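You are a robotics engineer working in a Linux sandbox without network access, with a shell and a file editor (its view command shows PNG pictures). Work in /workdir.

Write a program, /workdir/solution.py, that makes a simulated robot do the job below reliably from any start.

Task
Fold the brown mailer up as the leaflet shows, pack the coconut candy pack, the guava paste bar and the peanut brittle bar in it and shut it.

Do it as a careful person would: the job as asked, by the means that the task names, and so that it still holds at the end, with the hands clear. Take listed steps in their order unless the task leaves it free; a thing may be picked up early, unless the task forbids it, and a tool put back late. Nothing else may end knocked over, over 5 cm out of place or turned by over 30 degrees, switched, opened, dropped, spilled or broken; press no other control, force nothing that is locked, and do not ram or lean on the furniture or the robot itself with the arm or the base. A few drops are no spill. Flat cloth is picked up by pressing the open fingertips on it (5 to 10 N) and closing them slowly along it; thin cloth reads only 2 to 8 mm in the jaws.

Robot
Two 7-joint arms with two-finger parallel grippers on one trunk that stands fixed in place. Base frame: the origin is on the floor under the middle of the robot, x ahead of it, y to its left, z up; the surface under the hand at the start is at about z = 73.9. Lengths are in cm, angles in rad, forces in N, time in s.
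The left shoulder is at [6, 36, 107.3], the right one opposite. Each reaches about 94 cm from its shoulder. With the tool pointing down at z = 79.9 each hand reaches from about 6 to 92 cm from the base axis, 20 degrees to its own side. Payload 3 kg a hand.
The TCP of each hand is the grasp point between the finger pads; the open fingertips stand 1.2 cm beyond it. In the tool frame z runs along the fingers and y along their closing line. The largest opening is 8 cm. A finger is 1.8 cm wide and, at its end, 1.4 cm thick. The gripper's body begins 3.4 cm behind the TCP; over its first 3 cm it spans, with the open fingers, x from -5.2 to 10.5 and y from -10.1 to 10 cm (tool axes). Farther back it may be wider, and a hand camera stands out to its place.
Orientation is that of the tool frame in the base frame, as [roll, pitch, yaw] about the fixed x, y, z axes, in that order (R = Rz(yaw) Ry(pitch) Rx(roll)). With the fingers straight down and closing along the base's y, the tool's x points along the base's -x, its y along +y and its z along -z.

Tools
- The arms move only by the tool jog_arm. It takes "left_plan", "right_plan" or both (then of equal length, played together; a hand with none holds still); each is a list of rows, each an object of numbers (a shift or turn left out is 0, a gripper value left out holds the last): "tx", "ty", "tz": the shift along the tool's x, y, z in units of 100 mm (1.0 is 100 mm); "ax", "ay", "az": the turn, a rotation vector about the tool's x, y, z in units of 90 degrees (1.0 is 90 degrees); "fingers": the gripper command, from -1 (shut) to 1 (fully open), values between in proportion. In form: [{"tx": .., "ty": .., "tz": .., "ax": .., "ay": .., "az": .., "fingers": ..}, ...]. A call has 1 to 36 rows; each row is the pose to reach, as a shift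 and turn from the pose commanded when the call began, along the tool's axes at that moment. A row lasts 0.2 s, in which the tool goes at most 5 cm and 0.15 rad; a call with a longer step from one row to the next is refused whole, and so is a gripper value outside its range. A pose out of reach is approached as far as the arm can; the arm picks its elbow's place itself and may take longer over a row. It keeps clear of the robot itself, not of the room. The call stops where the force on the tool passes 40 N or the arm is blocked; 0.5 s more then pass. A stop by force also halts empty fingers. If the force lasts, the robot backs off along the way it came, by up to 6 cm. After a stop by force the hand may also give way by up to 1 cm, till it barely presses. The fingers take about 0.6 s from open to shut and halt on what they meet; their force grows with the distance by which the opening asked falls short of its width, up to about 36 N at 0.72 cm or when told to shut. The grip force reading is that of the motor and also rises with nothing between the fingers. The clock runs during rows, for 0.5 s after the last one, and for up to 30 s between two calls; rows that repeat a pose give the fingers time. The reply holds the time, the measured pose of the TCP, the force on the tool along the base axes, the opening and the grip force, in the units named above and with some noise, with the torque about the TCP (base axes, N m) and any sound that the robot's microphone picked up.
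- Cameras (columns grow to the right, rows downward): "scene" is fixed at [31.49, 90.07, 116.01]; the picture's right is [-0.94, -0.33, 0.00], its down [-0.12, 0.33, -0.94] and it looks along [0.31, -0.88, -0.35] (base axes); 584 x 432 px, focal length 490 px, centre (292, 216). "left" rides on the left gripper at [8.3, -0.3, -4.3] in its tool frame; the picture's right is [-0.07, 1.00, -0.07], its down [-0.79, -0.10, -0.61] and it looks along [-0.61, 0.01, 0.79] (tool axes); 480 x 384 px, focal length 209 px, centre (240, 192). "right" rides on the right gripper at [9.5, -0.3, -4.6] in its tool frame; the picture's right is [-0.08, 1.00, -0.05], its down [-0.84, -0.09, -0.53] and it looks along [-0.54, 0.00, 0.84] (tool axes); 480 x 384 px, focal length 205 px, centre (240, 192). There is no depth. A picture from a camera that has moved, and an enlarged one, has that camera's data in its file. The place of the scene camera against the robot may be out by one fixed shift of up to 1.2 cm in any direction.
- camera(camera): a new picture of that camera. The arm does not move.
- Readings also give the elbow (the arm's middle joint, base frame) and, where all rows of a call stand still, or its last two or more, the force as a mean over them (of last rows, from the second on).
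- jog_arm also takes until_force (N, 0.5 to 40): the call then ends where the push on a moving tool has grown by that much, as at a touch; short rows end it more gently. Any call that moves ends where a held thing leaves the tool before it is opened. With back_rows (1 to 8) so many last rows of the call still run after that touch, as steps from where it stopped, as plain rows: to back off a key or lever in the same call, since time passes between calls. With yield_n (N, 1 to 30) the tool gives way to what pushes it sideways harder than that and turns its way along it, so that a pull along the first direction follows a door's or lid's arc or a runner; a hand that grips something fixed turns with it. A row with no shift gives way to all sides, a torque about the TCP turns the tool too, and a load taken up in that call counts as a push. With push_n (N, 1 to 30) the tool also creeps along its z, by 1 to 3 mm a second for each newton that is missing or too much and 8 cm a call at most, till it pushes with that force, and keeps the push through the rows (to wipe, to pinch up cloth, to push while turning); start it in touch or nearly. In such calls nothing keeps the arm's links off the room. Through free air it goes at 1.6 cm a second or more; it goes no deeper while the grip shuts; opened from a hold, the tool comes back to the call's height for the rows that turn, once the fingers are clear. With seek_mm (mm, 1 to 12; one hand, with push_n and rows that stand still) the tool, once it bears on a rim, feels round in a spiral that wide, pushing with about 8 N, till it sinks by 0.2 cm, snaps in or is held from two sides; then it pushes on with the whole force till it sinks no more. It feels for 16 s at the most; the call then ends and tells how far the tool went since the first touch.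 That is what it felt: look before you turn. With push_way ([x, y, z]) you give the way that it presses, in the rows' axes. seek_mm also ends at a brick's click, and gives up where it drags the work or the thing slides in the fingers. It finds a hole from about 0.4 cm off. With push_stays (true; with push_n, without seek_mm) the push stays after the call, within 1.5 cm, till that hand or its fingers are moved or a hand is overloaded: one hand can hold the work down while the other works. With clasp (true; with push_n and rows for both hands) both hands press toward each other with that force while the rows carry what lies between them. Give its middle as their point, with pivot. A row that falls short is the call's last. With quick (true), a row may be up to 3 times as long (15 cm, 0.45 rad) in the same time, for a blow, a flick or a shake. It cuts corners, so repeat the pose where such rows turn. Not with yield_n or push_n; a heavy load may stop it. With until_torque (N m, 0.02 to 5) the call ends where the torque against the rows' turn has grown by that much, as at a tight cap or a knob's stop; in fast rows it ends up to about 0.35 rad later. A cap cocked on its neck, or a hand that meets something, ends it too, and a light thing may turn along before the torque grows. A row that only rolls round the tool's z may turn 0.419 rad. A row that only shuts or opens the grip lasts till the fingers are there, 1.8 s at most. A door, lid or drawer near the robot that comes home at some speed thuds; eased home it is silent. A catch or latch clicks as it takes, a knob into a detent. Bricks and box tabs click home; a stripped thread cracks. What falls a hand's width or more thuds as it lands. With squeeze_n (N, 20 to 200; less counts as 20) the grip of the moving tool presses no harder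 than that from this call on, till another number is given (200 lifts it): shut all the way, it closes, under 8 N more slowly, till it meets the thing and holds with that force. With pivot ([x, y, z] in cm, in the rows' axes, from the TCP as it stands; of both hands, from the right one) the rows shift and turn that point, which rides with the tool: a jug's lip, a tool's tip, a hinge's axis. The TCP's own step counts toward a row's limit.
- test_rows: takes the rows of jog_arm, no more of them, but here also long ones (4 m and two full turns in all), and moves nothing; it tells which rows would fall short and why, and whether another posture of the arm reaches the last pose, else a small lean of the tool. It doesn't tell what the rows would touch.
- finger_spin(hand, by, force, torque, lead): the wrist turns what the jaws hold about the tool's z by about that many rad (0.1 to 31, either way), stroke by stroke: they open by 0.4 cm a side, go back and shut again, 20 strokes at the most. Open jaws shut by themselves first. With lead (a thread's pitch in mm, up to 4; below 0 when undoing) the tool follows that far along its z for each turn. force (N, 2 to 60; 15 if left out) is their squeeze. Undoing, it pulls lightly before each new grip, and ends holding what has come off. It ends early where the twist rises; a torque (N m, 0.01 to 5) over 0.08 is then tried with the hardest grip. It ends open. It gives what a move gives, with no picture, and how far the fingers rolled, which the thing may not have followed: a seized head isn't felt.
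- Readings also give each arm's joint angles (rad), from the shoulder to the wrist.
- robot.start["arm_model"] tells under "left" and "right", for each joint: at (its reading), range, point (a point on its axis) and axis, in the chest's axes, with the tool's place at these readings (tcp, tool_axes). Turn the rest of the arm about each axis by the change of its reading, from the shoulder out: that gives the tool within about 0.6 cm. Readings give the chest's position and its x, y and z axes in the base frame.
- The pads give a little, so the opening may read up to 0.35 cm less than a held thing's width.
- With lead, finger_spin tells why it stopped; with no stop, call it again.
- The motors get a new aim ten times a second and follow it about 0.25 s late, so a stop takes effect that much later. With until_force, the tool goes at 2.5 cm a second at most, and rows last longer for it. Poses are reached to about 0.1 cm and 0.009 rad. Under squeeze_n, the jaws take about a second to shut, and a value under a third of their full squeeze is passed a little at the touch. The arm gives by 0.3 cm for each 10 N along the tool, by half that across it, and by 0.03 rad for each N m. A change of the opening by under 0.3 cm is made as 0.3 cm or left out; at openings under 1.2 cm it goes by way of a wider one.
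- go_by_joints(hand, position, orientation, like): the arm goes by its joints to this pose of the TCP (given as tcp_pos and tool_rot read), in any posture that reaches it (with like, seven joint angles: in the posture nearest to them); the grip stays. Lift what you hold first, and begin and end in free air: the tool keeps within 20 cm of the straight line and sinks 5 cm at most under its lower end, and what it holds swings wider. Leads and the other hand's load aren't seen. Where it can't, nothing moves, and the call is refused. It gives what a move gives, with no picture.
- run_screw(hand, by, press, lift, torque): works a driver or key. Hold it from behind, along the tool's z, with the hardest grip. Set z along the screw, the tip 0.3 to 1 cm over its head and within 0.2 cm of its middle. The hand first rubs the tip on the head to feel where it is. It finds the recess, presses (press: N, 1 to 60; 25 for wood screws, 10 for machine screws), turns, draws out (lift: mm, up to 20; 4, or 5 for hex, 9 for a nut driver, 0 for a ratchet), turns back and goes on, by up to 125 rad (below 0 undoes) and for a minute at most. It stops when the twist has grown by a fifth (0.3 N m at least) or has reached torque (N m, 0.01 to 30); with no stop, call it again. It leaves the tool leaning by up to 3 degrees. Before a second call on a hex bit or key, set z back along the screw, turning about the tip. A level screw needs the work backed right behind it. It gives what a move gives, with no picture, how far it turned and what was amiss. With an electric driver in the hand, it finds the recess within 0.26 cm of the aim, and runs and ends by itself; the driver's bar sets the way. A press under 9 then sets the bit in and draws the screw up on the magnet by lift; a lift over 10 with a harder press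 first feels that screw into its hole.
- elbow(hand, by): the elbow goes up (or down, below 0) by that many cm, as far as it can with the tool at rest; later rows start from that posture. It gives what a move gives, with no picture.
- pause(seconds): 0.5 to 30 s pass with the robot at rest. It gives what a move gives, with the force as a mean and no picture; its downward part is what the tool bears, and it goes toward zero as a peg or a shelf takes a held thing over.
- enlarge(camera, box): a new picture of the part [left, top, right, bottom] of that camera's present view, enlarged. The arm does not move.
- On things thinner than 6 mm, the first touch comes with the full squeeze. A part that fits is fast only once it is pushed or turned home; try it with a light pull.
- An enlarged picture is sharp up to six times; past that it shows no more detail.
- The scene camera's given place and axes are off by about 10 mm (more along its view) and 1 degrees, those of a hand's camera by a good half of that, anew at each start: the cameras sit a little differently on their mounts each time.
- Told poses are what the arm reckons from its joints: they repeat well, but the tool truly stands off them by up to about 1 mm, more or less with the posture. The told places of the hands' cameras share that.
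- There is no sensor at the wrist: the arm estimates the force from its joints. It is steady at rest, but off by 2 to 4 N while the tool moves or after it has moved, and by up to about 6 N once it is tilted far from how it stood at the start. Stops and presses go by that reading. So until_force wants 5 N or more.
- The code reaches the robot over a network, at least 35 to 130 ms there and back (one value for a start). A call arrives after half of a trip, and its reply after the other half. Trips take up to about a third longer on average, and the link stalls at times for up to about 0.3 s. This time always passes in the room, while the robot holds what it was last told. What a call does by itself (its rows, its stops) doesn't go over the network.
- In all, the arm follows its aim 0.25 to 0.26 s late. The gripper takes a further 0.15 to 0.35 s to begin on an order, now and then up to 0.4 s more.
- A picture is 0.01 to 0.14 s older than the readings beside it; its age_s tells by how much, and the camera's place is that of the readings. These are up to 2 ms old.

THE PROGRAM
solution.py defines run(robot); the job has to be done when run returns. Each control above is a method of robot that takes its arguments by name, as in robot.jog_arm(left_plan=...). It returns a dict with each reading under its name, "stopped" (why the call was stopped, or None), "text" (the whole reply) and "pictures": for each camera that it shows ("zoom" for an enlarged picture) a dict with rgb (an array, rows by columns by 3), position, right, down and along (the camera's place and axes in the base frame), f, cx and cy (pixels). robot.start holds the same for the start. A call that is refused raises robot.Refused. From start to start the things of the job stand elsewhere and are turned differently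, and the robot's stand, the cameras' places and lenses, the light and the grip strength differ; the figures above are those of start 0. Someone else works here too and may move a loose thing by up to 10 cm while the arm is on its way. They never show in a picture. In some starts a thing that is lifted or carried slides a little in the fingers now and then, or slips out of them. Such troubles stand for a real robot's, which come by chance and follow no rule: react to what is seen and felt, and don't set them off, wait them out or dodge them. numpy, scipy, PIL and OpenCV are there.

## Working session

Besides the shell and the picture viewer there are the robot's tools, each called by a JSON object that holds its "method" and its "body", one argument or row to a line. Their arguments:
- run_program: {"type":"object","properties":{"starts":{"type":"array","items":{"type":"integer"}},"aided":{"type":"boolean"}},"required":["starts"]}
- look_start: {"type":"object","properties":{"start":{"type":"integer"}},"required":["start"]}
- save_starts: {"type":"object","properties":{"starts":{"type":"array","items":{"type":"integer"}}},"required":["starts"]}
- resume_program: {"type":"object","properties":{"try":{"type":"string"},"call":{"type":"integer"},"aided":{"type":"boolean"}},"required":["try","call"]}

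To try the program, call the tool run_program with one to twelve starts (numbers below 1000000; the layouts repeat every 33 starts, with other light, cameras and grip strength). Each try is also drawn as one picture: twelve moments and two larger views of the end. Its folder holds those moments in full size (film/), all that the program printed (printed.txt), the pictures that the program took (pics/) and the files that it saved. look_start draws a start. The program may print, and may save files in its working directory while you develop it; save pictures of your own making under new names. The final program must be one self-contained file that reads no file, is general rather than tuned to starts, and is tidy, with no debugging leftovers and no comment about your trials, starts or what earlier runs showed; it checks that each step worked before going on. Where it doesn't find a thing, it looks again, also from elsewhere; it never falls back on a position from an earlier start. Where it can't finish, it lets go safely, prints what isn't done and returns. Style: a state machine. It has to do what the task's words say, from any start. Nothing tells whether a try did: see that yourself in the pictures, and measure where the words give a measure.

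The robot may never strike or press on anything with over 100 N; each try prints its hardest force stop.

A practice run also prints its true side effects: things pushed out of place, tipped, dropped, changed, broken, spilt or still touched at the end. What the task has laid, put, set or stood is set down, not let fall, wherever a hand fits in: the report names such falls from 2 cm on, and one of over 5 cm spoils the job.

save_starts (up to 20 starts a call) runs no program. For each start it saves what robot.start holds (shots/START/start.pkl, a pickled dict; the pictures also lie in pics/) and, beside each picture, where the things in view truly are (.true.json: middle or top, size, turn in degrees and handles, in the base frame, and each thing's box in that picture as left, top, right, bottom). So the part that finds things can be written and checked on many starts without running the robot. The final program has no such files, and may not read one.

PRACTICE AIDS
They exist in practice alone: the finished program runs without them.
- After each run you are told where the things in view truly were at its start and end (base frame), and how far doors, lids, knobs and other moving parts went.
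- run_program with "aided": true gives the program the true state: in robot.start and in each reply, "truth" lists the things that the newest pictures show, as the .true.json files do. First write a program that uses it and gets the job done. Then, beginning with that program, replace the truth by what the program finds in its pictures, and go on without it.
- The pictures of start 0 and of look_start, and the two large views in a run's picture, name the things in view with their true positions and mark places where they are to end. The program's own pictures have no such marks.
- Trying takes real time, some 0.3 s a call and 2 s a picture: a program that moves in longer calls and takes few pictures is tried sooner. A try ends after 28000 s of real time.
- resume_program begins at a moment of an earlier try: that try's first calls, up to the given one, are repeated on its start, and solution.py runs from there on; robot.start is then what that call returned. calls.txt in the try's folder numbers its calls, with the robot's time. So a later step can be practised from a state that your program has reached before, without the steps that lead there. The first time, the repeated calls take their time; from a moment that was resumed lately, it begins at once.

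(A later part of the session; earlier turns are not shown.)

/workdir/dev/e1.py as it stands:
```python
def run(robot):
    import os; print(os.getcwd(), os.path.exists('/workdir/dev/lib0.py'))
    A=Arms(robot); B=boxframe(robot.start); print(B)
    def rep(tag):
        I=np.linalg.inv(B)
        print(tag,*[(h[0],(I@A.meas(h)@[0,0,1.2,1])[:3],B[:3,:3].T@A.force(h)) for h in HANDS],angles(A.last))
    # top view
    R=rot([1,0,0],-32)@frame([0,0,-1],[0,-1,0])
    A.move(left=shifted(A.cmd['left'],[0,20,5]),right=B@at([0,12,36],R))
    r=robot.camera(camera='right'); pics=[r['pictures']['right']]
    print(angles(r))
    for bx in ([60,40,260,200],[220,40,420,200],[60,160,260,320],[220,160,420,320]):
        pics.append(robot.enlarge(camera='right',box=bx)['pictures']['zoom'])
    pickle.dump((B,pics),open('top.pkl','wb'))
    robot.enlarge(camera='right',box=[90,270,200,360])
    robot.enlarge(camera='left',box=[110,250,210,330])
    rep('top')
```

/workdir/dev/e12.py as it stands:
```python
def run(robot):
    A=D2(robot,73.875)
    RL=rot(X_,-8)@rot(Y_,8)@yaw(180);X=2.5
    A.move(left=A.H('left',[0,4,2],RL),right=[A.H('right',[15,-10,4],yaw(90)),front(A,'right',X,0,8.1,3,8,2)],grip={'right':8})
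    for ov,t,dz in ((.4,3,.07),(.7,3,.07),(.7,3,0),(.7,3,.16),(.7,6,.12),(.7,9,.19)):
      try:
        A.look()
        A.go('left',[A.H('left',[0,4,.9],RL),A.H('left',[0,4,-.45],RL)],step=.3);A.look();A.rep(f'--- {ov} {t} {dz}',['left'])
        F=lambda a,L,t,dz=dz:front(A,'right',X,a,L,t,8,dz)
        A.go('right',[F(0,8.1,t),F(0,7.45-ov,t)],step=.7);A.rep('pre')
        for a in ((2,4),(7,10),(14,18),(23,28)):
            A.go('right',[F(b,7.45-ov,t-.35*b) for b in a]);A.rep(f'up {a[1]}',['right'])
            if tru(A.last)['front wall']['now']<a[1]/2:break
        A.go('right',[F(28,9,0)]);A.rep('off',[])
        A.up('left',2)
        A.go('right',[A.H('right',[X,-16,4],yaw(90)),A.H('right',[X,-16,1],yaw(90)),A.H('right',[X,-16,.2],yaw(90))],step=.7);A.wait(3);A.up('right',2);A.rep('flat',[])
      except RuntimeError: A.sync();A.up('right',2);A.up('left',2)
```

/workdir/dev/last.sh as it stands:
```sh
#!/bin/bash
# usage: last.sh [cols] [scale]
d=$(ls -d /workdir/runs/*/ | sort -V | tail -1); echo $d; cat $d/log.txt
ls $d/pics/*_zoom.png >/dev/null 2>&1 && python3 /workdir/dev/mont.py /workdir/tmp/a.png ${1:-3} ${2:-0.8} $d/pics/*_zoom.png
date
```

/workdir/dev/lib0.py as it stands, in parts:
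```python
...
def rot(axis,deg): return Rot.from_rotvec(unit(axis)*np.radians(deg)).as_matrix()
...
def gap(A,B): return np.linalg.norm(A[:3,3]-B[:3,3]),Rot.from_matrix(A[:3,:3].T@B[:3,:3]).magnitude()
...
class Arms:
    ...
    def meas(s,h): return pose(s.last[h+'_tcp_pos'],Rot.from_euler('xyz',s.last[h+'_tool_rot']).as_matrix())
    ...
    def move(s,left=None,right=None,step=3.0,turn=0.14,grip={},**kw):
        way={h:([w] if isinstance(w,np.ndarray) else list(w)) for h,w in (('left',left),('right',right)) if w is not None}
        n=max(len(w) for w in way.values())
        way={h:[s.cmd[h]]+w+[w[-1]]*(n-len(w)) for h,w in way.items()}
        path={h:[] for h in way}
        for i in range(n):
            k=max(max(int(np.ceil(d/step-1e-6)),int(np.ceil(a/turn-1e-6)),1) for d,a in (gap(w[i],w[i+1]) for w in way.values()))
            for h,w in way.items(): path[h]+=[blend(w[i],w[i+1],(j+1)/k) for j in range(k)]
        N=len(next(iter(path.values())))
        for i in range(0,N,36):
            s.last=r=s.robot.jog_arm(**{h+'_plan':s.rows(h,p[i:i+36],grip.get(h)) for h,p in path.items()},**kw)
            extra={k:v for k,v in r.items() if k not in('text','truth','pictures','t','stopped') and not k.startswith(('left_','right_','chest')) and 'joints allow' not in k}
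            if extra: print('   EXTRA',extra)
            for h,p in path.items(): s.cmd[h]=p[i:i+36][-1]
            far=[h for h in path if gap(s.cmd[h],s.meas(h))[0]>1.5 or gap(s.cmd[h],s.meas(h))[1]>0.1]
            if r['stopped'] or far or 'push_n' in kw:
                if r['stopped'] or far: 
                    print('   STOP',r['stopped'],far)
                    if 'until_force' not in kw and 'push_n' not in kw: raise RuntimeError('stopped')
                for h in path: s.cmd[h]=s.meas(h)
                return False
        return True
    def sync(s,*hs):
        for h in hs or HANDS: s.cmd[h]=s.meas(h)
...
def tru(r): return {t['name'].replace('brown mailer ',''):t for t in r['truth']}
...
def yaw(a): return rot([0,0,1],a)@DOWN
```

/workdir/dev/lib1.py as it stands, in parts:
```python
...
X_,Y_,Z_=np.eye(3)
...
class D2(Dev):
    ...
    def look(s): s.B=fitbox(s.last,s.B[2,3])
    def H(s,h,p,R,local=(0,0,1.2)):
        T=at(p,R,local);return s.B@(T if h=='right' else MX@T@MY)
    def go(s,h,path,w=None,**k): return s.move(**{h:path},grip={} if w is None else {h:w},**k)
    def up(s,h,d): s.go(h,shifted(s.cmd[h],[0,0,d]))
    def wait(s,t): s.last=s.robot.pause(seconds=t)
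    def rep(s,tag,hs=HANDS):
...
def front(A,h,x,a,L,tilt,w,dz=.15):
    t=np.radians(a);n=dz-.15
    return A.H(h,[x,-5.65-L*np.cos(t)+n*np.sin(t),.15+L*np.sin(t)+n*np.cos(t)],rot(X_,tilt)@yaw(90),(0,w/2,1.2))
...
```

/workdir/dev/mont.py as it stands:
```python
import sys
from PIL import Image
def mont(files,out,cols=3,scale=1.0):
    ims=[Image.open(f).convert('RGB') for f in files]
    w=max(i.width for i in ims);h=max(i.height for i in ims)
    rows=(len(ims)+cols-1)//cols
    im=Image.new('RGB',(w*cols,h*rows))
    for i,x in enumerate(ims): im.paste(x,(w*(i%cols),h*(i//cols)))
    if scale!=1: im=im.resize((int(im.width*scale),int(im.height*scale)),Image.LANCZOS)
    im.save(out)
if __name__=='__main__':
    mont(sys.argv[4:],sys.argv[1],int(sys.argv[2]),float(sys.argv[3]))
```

{"method": "resume_program", "body": {
  "try": "025_start0",
  "call": 11,
  "aided": true
}}

```text
start 0: the program crashed; ended at 48 s after 18 calls; force stops 1, the hardest at 40 N; side effects: sweets box is still touched; picture: runs/026_start0/film.png
truly, at the start (base frame, cm): brown mailer middle [54.9, -8.9, 74.0], turned -126.0 degrees; coconut candy pack middle [55.5, -48.6, 74.7]; brown mailer inside top [55.2, -9.1, 74.2], turned -126.0 degrees; guava paste bar middle [36.4, -34.7, 74.7], turned 133.0 degrees; peanut brittle bar middle [47.3, 25.6, 74.6], turned -139.0 degrees; brown mailer left front ear middle [54.4, 6.3, 74.0], turned to -0.0 degrees (shut 90.0, open 0.0); brown mailer front wall middle [47.3, -3.4, 74.0], turned to 0.0 degrees (shut 90.0, open 0.0); brown mailer left outer wall middle [62.8, 2.2, 74.0], turned to -0.0 degrees (shut 90.0, open 0.0); brown mailer left wall top middle [65.2, 5.5, 74.0], turned to 0.0 degrees (shut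 90.0, open 0.0); brown mailer left inner wall middle [67.6, 8.8, 74.0], turned to 0.0 degrees (shut 90.0, open 0.0); brown mailer right front ear middle [40.4, -13.2, 74.0], turned to -0.0 degrees (shut 90.0, open 0.0); brown mailer right inner wall middle [42.2, -26.5, 74.0], turned to 0.0 degrees (shut 90.0, open 0.0); brown mailer right wall top middle [44.6, -23.2, 74.0], turned to 0.0 degrees (shut 90.0, open 0.0); brown mailer right back ear middle [55.4, -24.0, 74.0], turned to 0.0 degrees (shut 90.0, open 0.0); brown mailer left back ear middle [69.4, -4.5, 74.0], turned to 0.0 degrees (shut 90.0, open 0.0); brown mailer right outer wall middle [47.0, -19.9, 74.0], turned to -0.0 degrees (shut 90.0, open 0.0)
truly, at the end (base frame, cm): brown mailer middle [49.5, -7.1, 74.0], turned -91.0 degrees; coconut candy pack middle [55.5, -48.6, 74.7]; brown mailer inside top [49.9, -7.1, 74.2], turned -91.0 degrees; peanut brittle bar middle [47.3, 25.6, 74.6], turned -139.0 degrees; brown mailer front wall middle [40.2, -7.0, 74.0], turned to 0.0 degrees (shut 90.0, open 0.0); brown mailer back wall middle [59.0, -7.3, 74.0], turned to 0.0 degrees (shut 90.0, open 0.0); brown mailer right front ear middle [40.1, -19.0, 74.0], turned to 0.0 degrees (shut 90.0, open 0.0); brown mailer left back ear middle [59.0, 4.7, 74.0], turned to 0.0 degrees (shut 90.0, open 0.0); brown mailer right back ear middle [58.6, -19.3, 74.0], turned to 0.0 degrees (shut 90.0, open 0.0); brown mailer left outer wall middle [49.8, 6.5, 74.0], turned to 0.0 degrees (shut 90.0, open 0.0); brown mailer right outer wall middle [49.3, -20.7, 74.0], turned to 0.0 degrees (shut 90.0, open 0.0); brown mailer lid middle [68.2, -7.5, 74.0], turned to -0.0 degrees (shut 90.0, open 0.0); brown mailer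 left front ear middle [40.5, 5.1, 74.1], turned to 0.8 degrees (shut 90.0, open 0.0); brown mailer left wall top middle [49.9, 10.6, 74.0], turned to -0.0 degrees (shut 90.0, open 0.0); brown mailer left lid wing middle [68.3, 4.0, 74.0], turned to 0.0 degrees (shut 90.0, open 0.0); brown mailer right lid wing middle [67.9, -19.0, 74.0], turned to 0.0 degrees (shut 90.0, open 0.0)
truly, parts that move: brown mailer left front ear turns from 90 (shut) to 0 (open) degrees: -0 at the start, -0 to 0.9 on the way, 0.8 at the end; brown mailer front wall turns from 90 (shut) to 0 (open) degrees: 0 at the start, 0 to 0 on the way, 0 at the end; brown mailer left outer wall turns from 90 (shut) to 0 (open) degrees: -0 at the start, -0 to -0 on the way, 0 at the end; brown mailer left wall top turns from 90 (shut) to 0 (open) degrees: 0 at the start, 0 to 0 on the way, -0 at the end; brown mailer left inner wall turns from 90 (shut) to 0 (open) degrees: 0 at the start, 0 to 0 on the way, 0 at the end; brown mailer right front ear turns from 90 (shut) to 0 (open) degrees: -0 at the start, -0 to -0 on the way, 0 at the end; brown mailer right inner wall turns from 90 (shut) to 0 (open) degrees: 0 at the start, 0 to 0 on the way, 0 at the end; brown mailer right wall top turns from 90 (shut) to 0 (open) degrees: 0 at the start, 0 to 0 on the way, 0 at the end
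Traceback (most recent call last):
  File "solution.py", line 172, in run
    A.go('right',[F(28,9,0)]);A.rep('off',[])
    ~~~~^^^^^^^^^^^^^^^^^^^^^
  File "solution.py", line 109, in go
    def go(s,h,path,w=None,**k): return s.move(**{h:path},grip={} if w is None else {h:w},**k)
                                        ~~~~~~^^^^^^^^^^^^^^^^^^^^^^^^^^^^^^^^^^^^^^^^^^^^^^^^
  File "solution.py", line 53, in move
    if 'until_force' not in kw and 'push_n' not in kw: raise RuntimeError('stopped')
                                                       ^^^^^^^^^^^^^^^^^^^^^^^^^^^^^
RuntimeError: stopped

During handling of the above exception, another exception occurred:

Traceback (most recent call last):
  File "solution.py", line 175, in run
    except RuntimeError: A.sync();A.up('right',2);A.up('left',2)
                                  ~~~~^^^^^^^^^^^
  File "solution.py", line 110, in up
    def up(s,h,d): s.go(h,shifted(s.cmd[h],[0,0,d]))
                   ~~~~^^^^^^^^^^^^^^^^^^^^^^^^^^^^^
  File "solution.py", line 109, in go
    def go(s,h,path,w=None,**k): return s.move(**{h:path},grip={} if w is None else {h:w},**k)
                                        ~~~~~~^^^^^^^^^^^^^^^^^^^^^^^^^^^^^^^^^^^^^^^^^^^^^^^^
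  File "solution.py", line 53, in move
    if 'until_force' not in kw and 'push_n' not in kw: raise RuntimeError('stopped')
                                                       ^^^^^^^^^^^^^^^^^^^^^^^^^^^^^
RuntimeError: stopped
```

```bash
cd /workdir && bash dev/last.sh 3 1
```

```text
/workdir/runs/026_start0/
   EXTRA {'right hand out of reach, approached as far as the arm can': 'row 17 (row 17: the arm would meet the other arm; short by 0.4 cm and 0.0 rad)'}
--- 0.4 3 0.07 l[-0.   4.   0.4]F[-7 -8 21] | [-0.  0. -0.] -0.0 t0
   EXTRA {'right hand out of reach, approached as far as the arm can': 'row 4 (row 4: the arm would meet the other arm; short by 0.3 cm and 0.0 rad)'}
pre l[-0.   4.   0.4]F[-7 -8 21] r[ 2.8 -9.5  0.5]F[ 0 -1  0] | [-0.  0. -0.] -0.0 t0
   EXTRA {'right hand out of reach, approached as far as the arm can': 'row 2 (row 2: the arm would meet the other arm; short by 0.4 cm and 0.017 rad)'}
up 4 r[ 2.8 -9.6  0.5]F[ 0 -1  0] | [-0.  0. -0.] -0.0 t0
off | [-0.  0. -0.] -0.0 t0
flat | [-0. -0. -0.] 0.0 t0
--- 0.7 3 0.07 l[-0.   4.   0.4]F[-6 -5 19] | [ 0.  0. -0.] 0.0 t0
   EXTRA {'stops so far': '1, the hardest at 40 N', 'stopped in row 10 (right hand)': 'the force on the tool passed its limit at 40 N (the readings are from after the stop); the commanded pose is now the measured one'}
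   STOP stopped in row 10 (right hand): the force on the tool passed its limit at 40 N (the readings are from after the stop); the commanded pose is now the measured one ['right']
   EXTRA {'stops so far': '1, the hardest at 40 N'}
   EXTRA {'stops so far': '1, the hardest at 40 N'}
   EXTRA {'stops so far': '1, the hardest at 40 N'}
--- 0.7 3 0 l[0.  4.1 0.4]F[-4 -6 22] | [-0.  0. -0.] -0.0 t0
   EXTRA {'right hand out of reach, approached as far as the arm can': 'row 6 (row 6: the arm would meet the other arm; short by 0.6 cm and 0.0 rad)', 'stops so far': '1, the hardest at 40 N'}
pre l[0.  4.1 0.4]F[-3 -6 22] r[ 2.6 -9.7  0.3]F[ 2 -6  1] | [-0.  0. -0.] -0.0 t0
   EXTRA {'right hand out of reach, approached as far as the arm can': 'row 2 (row 2: the arm would meet the other arm; short by 0.4 cm and 0.017 rad)', 'stops so far': '1, the hardest at 40 N'}
up 4 r[ 2.6 -9.7  0.3]F[ 2 -6  1] | [-0.  0. -0.] -0.0 t0
   EXTRA {'right hand out of reach, approached as far as the arm can': 'row 2 (row 2: the arm would meet the other arm; short by 0.5 cm and 0.0 rad)', 'stops so far': '1, the hardest at 40 N'}
   STOP None ['right']
   EXTRA {'right hand out of reach, approached as far as the arm can': 'row 1 (row 1: the arm would meet the other arm; short by 2.0 cm and 0.0 rad)', 'stops so far': '1, the hardest at 40 N'}
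   STOP None ['right']
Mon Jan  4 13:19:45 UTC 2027
```

```bash
cd /workdir && python3 - <<'EOF'
s=open('dev/lib0.py').read()
s=s.replace("far=[h for h in path if gap(s.cmd[h],s.meas(h))[0]>1.5 or gap(s.cmd[h],s.meas(h))[1]>0.1]","far=[k for k in r if 'out of reach' in k]")
s=s.replace("('text','truth','pictures','t','stopped')","('text','truth','pictures','t','stopped','stops so far')").replace("('left_','right_','chest')","('left_','right_','chest','stopped in')")
open('dev/lib0.py','w').write(s)
s=open('dev/e12.py').read()
s=s.replace("RL=rot(X_,-8)@rot(Y_,8)@yaw(180);X=2.5","RL=rot(X_,-10)@rot(Y_,20)@yaw(180);X=4.5").replace("[0,4,-.45]","[.1,3.9,-.45]")
open('dev/e12.py','w').write(s)
EOF
cat dev/lib0.py dev/lib1.py dev/e12.py > solution.py
```

```text
(no output)
```

{"method": "resume_program", "body": {
  "try": "025_start0",
  "call": 11,
  "aided": true
}}

```text
start 0: the program ran to its end; ended at 122 s after 58 calls; force stops 0; side effects: the hand isn't clear of sweets box; picture: runs/027_start0/film.png
truly, at the start (base frame, cm): brown mailer middle [54.9, -8.9, 74.0], turned -126.0 degrees; coconut candy pack middle [55.5, -48.6, 74.7]; brown mailer inside top [55.2, -9.1, 74.2], turned -126.0 degrees; guava paste bar middle [36.4, -34.7, 74.7], turned 133.0 degrees; peanut brittle bar middle [47.3, 25.6, 74.6], turned -139.0 degrees; brown mailer left front ear middle [54.4, 6.3, 74.0], turned to -0.0 degrees (shut 90.0, open 0.0); brown mailer front wall middle [47.3, -3.4, 74.0], turned to 0.0 degrees (shut 90.0, open 0.0); brown mailer left outer wall middle [62.8, 2.2, 74.0], turned to -0.0 degrees (shut 90.0, open 0.0); brown mailer left wall top middle [65.2, 5.5, 74.0], turned to 0.0 degrees (shut 90.0, open 0.0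); brown mailer left inner wall middle [67.6, 8.8, 74.0], turned to 0.0 degrees (shut 90.0, open 0.0); brown mailer right front ear middle [40.4, -13.2, 74.0], turned to -0.0 degrees (shut 90.0, open 0.0); brown mailer right inner wall middle [42.2, -26.5, 74.0], turned to 0.0 degrees (shut 90.0, open 0.0); brown mailer right wall top middle [44.6, -23.2, 74.0], turned to 0.0 degrees (shut 90.0, open 0.0); brown mailer right back ear middle [55.4, -24.0, 74.0], turned to 0.0 degrees (shut 90.0, open 0.0); brown mailer left back ear middle [69.4, -4.5, 74.0], turned to 0.0 degrees (shut 90.0, open 0.0); brown mailer right outer wall middle [47.0, -19.9, 74.0], turned to -0.0 degrees (shut 90.0, open 0.0)
truly, at the end (base frame, cm): brown mailer middle [50.0, -7.0, 74.0], turned -85.0 degrees; coconut candy pack middle [55.5, -48.6, 74.7]; brown mailer inside top [50.4, -6.9, 74.2], turned -85.0 degrees; peanut brittle bar middle [47.3, 25.6, 74.6], turned -139.0 degrees; brown mailer back wall middle [59.4, -6.2, 74.0], turned to 0.0 degrees (shut 90.0, open 0.0); brown mailer front wall middle [40.6, -7.8, 74.0], turned to -0.0 degrees (shut 90.0, open 0.0); brown mailer right front ear middle [41.8, -19.7, 74.0], turned to 0.0 degrees (shut 90.0, open 0.0); brown mailer left back ear middle [58.2, 5.8, 74.0], turned to 0.0 degrees (shut 90.0, open 0.0); brown mailer right back ear middle [60.2, -18.2, 74.0], turned to 0.0 degrees (shut 90.0, open 0.0); brown mailer left outer wall middle [48.8, 6.6, 74.0], turned to 0.2 degrees (shut 90.0, open 0.0); brown mailer lid middle [68.6, -5.4, 74.0], turned to -0.0 degrees (shut 90.0, open 0.0); brown mailer right outer wall middle [51.1, -20.5, 74.0], turned to 0.2 degrees (shut 90.0, open 0.0); brown mailer left front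 ear middle [39.7, 4.2, 74.1], turned to 0.5 degrees (shut 90.0, open 0.0); brown mailer left wall top middle [48.5, 10.6, 74.1], turned to -0.1 degrees (shut 90.0, open 0.0); brown mailer left lid wing middle [67.5, 6.0, 74.0], turned to 0.0 degrees (shut 90.0, open 0.0); brown mailer right lid wing middle [69.5, -16.9, 74.0], turned to 0.0 degrees (shut 90.0, open 0.0)
truly, parts that move: brown mailer left front ear turns from 90 (shut) to 0 (open) degrees: -0 at the start, -0 to 0.8 on the way, 0.5 at the end; brown mailer front wall turns from 90 (shut) to 0 (open) degrees: 0 at the start, 0 to 8.6 on the way, -0 at the end; brown mailer left outer wall turns from 90 (shut) to 0 (open) degrees: -0 at the start, -0 to 0.6 on the way, 0.2 at the end; brown mailer left wall top turns from 90 (shut) to 0 (open) degrees: 0 at the start, -0.1 to 0 on the way, -0.1 at the end; brown mailer left inner wall turns from 90 (shut) to 0 (open) degrees: 0 at the start, 0 to 0 on the way, 0 at the end; brown mailer right front ear turns from 90 (shut) to 0 (open) degrees: -0 at the start, -0 to -0 on the way, 0 at the end; brown mailer right inner wall turns from 90 (shut) to 0 (open) degrees: 0 at the start, 0 to 0 on the way, 0 at the end; brown mailer right wall top turns from 90 (shut) to 0 (open) degrees: 0 at the start, -0.1 to 0 on the way, -0.1 at the end
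```

```bash
cd /workdir && bash dev/last.sh 3 1
```

```text
/workdir/runs/027_start0/
--- 0.4 3 0.07 l[-0.   4.   0.6]F[-5 -7 25] | [ 0.  0. -0.] 0.0 t0
pre l[-0.   4.   0.6]F[-4 -7 24] r[ 4.5 -9.   0.3]F[ 1 -9  0] | [ 0.   0.1 -0. ] 0.5 t0
up 4 r[ 4.5 -9.   0.7]F[ 0 -8 -2] FW=3 | [ 0.   0.1 -0. ] 0.6 t0
up 10 r[ 4.4 -8.6  1.4]F[ 0 -2 -1] FW=1 | [ 0.   0.1 -0. ] 0.6 t0
off | [ 0.   0.1 -0. ] 0.6 t0
flat | [-0.1  0.  -0. ] 0.6 t0
--- 0.7 3 0.07 l[0.  4.  0.6]F[-5 -6 24] | [ 0.  0. -0.] -0.0 t0
pre l[-0.   4.1  0.6]F[-4 -2 22] r[ 4.6 -8.8  0.3]F[  4 -14   1] | [ 0.   0.3 -0. ] 0.8 t0
up 4 r[ 4.6 -8.8  0.6]F[  4 -13  -2] FW=3 | [ 0.   0.3 -0. ] 0.8 t0
up 10 r[ 4.6 -8.7  1.1]F[  2 -12  -3] FW=6 | [0.  0.3 0.1] 0.8 t1
up 18 r[ 4.5 -8.6  1.9]F[ 2 -6 -5] | [0.  0.3 0.1] 1.0 t1
off FW=-0 | [ 0.   0.3 -0. ] 1.0 t0
flat | [-0.1  0.1 -0. ] 0.9 t0
--- 0.7 3 0 l[-0.   4.   0.6]F[-2 -7 24] | [ 0.  0. -0.] -0.0 t0
pre l[-0.1  4.1  0.6]F[-2 -4 22] r[ 4.5 -8.8  0.2]F[  3 -12   2] | [-0.   0.3 -0. ] 0.8 t0
up 4 r[ 4.5 -8.8  0.5]F[  2 -13  -1] FW=2 | [-0.   0.3 -0. ] 0.8 t0
up 10 r[ 4.5 -8.7  1.1]F[  0 -11  -4] FW=6 | [0.  0.3 0.1] 0.8 t1
up 18 r[ 4.5 -8.6  1.8]F[  0 -11  -3] BW=3 FW=9 | [0.  0.3 0.3] 1.0 t3
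off BW=-0 FW=0 | [ 0.   0.3 -0. ] 1.0 t0
flat | [-0.1  0.1 -0. ] 1.0 t0
--- 0.7 3 0.16 l[0.  4.  0.6]F[-3 -8 24] | [ 0.  0. -0.] 0.0 t0
pre l[-0.   4.2  0.6]F[-2 -3 23] r[ 4.5 -8.8  0.3]F[  0 -12   0] | [ 0.1  0.3 -0. ] 1.4 t0
up 4 r[ 4.5 -8.8  0.7]F[-1 -9 -3] FW=4 | [ 0.1  0.3 -0. ] 1.5 t0
up 10 r[ 4.5 -8.7  1.2]F[ 0 -9 -3] BW=1 FW=5 | [0.2 0.3 0.2] 1.6 t1
up 18 r[ 4.4 -8.1  2.2]F[ 0 -1 -3] BW=-0 FW=-0 | [ 0.2  0.3 -0. ] 1.8 t0
off | [ 0.2  0.3 -0. ] 1.8 t0
flat | [ 0.1  0.1 -0. ] 1.7 t0
--- 0.7 6 0.12 l[-0.   4.   0.6]F[-2 -7 25] | [ 0.  0. -0.] -0.0 t0
pre l[-0.   4.2  0.6]F[-1 -3 23] r[ 4.5 -8.8  0.6]F[  2 -11  -1] | [ 0.1  0.3 -0. ] 1.4 t0
up 4 r[ 4.5 -8.7  0.9]F[ 0 -9 -4] FW=3 | [ 0.1  0.3 -0. ] 1.6 t0
up 10 r[ 4.5 -8.7  1.5]F[  0 -10  -3] BW=1 FW=6 | [0.1 0.3 0.2] 1.7 t1
up 18 r[ 4.5 -8.5  2.2]F[  1 -11  -4] BW=3 FW=8 | [0.1 0.3 0.3] 1.8 t3
off BW=-0 FW=-0 | [ 0.1  0.3 -0. ] 1.8 t0
flat | [ 0.   0.2 -0. ] 1.7 t0
--- 0.7 9 0.19 l[0.  4.  0.6]F[-5 -6 24] | [ 0.  0. -0.] -0.0 t0
pre l[0.  4.  0.6]F[-5 -6 24] r[ 4.4 -8.5  1. ]F[-1 -4  3] | [ 0.  0. -0.] -0.0 t0
up 4 r[ 4.4 -8.4  1.3]F[ 0 -2 -2] | [ 0.  0. -0.] -0.0 t0
off | [ 0.  0. -0.] -0.0 t0
flat | [-0. -0. -0.] -0.1 t0
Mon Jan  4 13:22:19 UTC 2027
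```

```bash
cd /workdir && cat > dev/e12.py <<'EOF'
def run(robot):
    A=D2(robot,73.875)
    RL=rot(Y_,25)@yaw(90);X=5.5;e=(.86,0,1.2)
    A.move(left=A.H('left',[1,0,2],RL,e),right=[A.H('right',[15,-10,4],yaw(90)),front(A,'right',X,0,8.1,3,8,2)],grip={'right':8,'left':7})
    for ov,t,dz in ((.7,3,.05),(.7,3,.05),(.4,3,.05),(.25,3,.05)):
      try:
        A.look()
        A.go('left',[A.H('left',[1,0,.9],RL,e),A.H('left',[1.1,-.1,-.7],RL,e)],step=.3);A.look();A.rep(f'--- {ov} {t} {dz}',['left'])
        F=lambda a,L,t,dz=dz:front(A,'right',X,a,L,t,8,dz)
        A.go('right',[F(0,8.1,t),F(0,7.45-ov,t)],step=.7);A.rep('pre')
        for a in ((2,4),(7,10),(14,18),(23,28)):
            A.go('right',[F(b,7.45-ov,t-.35*b) for b in a]);A.rep(f'up {a[1]} {(A.meas("right")-A.cmd["right"])[:3,3]}',['right'])
            if tru(A.last)['front wall']['now']<a[1]/2:break
        A.go('right',[F(28,9,0)]);A.rep('off',[])
        A.up('left',2)
        A.go('right',[A.H('right',[X,-16,4],yaw(90)),A.H('right',[X,-16,1],yaw(90)),A.H('right',[X,-16,.2],yaw(90))],step=.7);A.wait(3);A.up('right',2);A.rep('flat',[])
      except RuntimeError: A.sync();A.up('right',2);A.up('left',2)
EOF
cat dev/lib0.py dev/lib1.py dev/e12.py > solution.py
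```

```text
(no output)
```

{"method": "resume_program", "body": {
  "try": "025_start0",
  "call": 11,
  "aided": true
}}

```text
start 0: the program ran to its end; ended at 75 s after 34 calls; force stops 2, the hardest at 40 N; side effects: the hand isn't clear of sweets box; picture: runs/028_start0/film.png
truly, at the start (base frame, cm): brown mailer middle [54.9, -8.9, 74.0], turned -126.0 degrees; coconut candy pack middle [55.5, -48.6, 74.7]; brown mailer inside top [55.2, -9.1, 74.2], turned -126.0 degrees; guava paste bar middle [36.4, -34.7, 74.7], turned 133.0 degrees; peanut brittle bar middle [47.3, 25.6, 74.6], turned -139.0 degrees; brown mailer left front ear middle [54.4, 6.3, 74.0], turned to -0.0 degrees (shut 90.0, open 0.0); brown mailer front wall middle [47.3, -3.4, 74.0], turned to 0.0 degrees (shut 90.0, open 0.0); brown mailer left outer wall middle [62.8, 2.2, 74.0], turned to -0.0 degrees (shut 90.0, open 0.0); brown mailer left wall top middle [65.2, 5.5, 74.0], turned to 0.0 degrees (shut 90.0, open 0.0); brown mailer left inner wall middle [67.6, 8.8, 74.0], turned to 0.0 degrees (shut 90.0, open 0.0); brown mailer right front ear middle [40.4, -13.2, 74.0], turned to -0.0 degrees (shut 90.0, open 0.0); brown mailer right inner wall middle [42.2, -26.5, 74.0], turned to 0.0 degrees (shut 90.0, open 0.0); brown mailer right wall top middle [44.6, -23.2, 74.0], turned to 0.0 degrees (shut 90.0, open 0.0); brown mailer right back ear middle [55.4, -24.0, 74.0], turned to 0.0 degrees (shut 90.0, open 0.0); brown mailer left back ear middle [69.4, -4.5, 74.0], turned to 0.0 degrees (shut 90.0, open 0.0); brown mailer right outer wall middle [47.0, -19.9, 74.0], turned to -0.0 degrees (shut 90.0, open 0.0)
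truly, at the end (base frame, cm): brown mailer middle [50.4, -6.8, 74.0], turned -88.0 degrees; brown mailer inside top [50.8, -6.8, 74.2], turned -88.0 degrees; peanut brittle bar middle [47.3, 25.6, 74.6], turned -139.0 degrees; brown mailer front wall middle [41.1, -7.1, 74.0], turned to -0.0 degrees (shut 90.0, open 0.0); brown mailer right front ear middle [41.5, -19.1, 74.0], turned to 0.0 degrees (shut 90.0, open 0.0); brown mailer back wall middle [59.8, -6.6, 74.0], turned to 0.0 degrees (shut 90.0, open 0.0); brown mailer left outer wall middle [50.1, 6.8, 74.0], turned to -0.0 degrees (shut 90.0, open 0.0); brown mailer right outer wall middle [50.8, -20.4, 74.0], turned to 0.0 degrees (shut 90.0, open 0.0); brown mailer left front ear middle [40.9, 5.0, 74.1], turned to 0.8 degrees (shut 90.0, open 0.0); brown mailer left back ear middle [59.4, 5.4, 74.0], turned to 0.0 degrees (shut 90.0, open 0.0); brown mailer right back ear middle [60.0, -18.6, 74.0], turned to 0.0 degrees (shut 90.0, open 0.0); brown mailer left wall top middle [50.0, 10.9, 74.0], turned to -0.0 degrees (shut 90.0, open 0.0); brown mailer lid middle [69.1, -6.3, 74.0], turned to 0.0 degrees (shut 90.0, open 0.0); brown mailer left inner wall middle [49.9, 14.9, 74.0], turned to 0.0 degrees (shut 90.0, open 0.0); brown mailer left lid wing middle [68.7, 5.2, 74.0], turned to 0.0 degrees (shut 90.0, open 0.0); brown mailer right lid wing middle [69.3, -17.8, 74.0], turned to 0.0 degrees (shut 90.0, open 0.0)
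truly, parts that move: brown mailer left front ear turns from 90 (shut) to 0 (open) degrees: -0 at the start, -0 to 0.8 on the way, 0.8 at the end; brown mailer front wall turns from 90 (shut) to 0 (open) degrees: 0 at the start, 0 to 3.1 on the way, -0 at the end; brown mailer left outer wall turns from 90 (shut) to 0 (open) degrees: -0 at the start, -0 to -0 on the way, -0 at the end; brown mailer left wall top turns from 90 (shut) to 0 (open) degrees: 0 at the start, 0 to 0 on the way, -0 at the end; brown mailer left inner wall turns from 90 (shut) to 0 (open) degrees: 0 at the start, 0 to 0 on the way, 0 at the end; brown mailer right front ear turns from 90 (shut) to 0 (open) degrees: -0 at the start, -0 to -0 on the way, 0 at the end; brown mailer right inner wall turns from 90 (shut) to 0 (open) degrees: 0 at the start, 0 to 0 on the way, -0 at the end; brown mailer right wall top turns from 90 (shut) to 0 (open) degrees: 0 at the start, 0 to 0 on the way, 0 at the end
```

```bash
cd /workdir && bash dev/last.sh 3 1
```

```text
/workdir/runs/028_start0/
--- 0.7 3 0.05 l[-0.2 -0.   0.6]F[-2 -5 22] | [ 0.  0. -0.] 0.0 t0
pre l[-0.3  0.2  0.7]F[-4 -1 21] r[ 5.5 -8.7  0.3]F[  2 -10   0] | [-0.1  0.4 -0. ] 1.0 t0
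up 4 [-0.24  0.02 -0.04] r[ 5.5 -8.6  0.6]F[ 3 -6 -2] FW=3 | [-0.1  0.4 -0. ] 1.1 t0
   STOP stopped in row 2 (left hand): the force on the tool passed its limit at 40 N (the readings are from after the stop); the commanded pose is now the measured one []
--- 0.7 3 0.05 l[-0.2 -0.   0.6]F[-4 -7 24] FW=1 | [ 0. -0. -0.] 0.0 t0
pre l[-0.2  0.1  0.6]F[-3 -4 24] r[ 5.6 -8.8  0.2]F[ 2 -9  2] | [-0.1  0.3 -0. ] 0.7 t0
up 4 [-0.33 -0.05 -0.08] r[ 5.6 -8.7  0.6]F[ 2 -8 -3] FW=3 | [-0.1  0.3 -0. ] 0.8 t0
up 10 [-0.09  0.01  0.06] r[ 5.5 -8.4  1.2]F[ 0 -3 -3] FW=0 | [-0.1  0.4 -0. ] 0.9 t0
off | [-0.1  0.4 -0. ] 0.9 t0
flat | [-0.1  0.3 -0. ] 0.8 t0
--- 0.4 3 0.05 l[-0.2 -0.   0.7]F[-4 -8 24] | [ 0.  0. -0.] 0.0 t0
pre l[-0.2  0.1  0.6]F[-3 -5 22] r[ 5.5 -9.   0.3]F[ 1 -9 -1] | [-0.   0.2 -0. ] 0.4 t0
up 4 [-0.19 -0.05 -0.01] r[ 5.6 -8.9  0.6]F[ 0 -6 -3] FW=3 | [-0.   0.2 -0. ] 0.5 t0
up 10 [-0.09  0.01  0.04] r[ 5.5 -8.7  1.3]F[ 1 -1 -3] FW=1 | [-0.   0.2 -0. ] 0.5 t0
off | [-0.   0.2 -0. ] 0.5 t0
   STOP stopped in row 17 (right hand): the force on the tool passed its limit at 40 N (the readings are from after the stop); the commanded pose is now the measured one []
--- 0.25 3 0.05 l[-0.2 -0.   0.6]F[-4 -7 22] | [ 0. -0. -0.] 0.0 t0
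pre l[-0.2  0.   0.7]F[-3 -6 22] r[ 5.6 -9.1  0.2]F[  1 -10   2] | [ 0.  0. -0.] 0.1 t0
up 4 [-0.17 -0.09 -0.09] r[ 5.6 -9.   0.6]F[ 1 -6 -3] FW=3 | [-0.   0.1 -0. ] 0.3 t0
up 10 [-0.06 -0.04 -0.04] r[ 5.5 -8.8  1.2]F[-2  0 -3] FW=0 | [-0.   0.1 -0. ] 0.3 t0
off | [-0.   0.1 -0. ] 0.3 t0
flat | [-0.   0.1 -0. ] 0.3 t0
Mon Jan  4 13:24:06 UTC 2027
```

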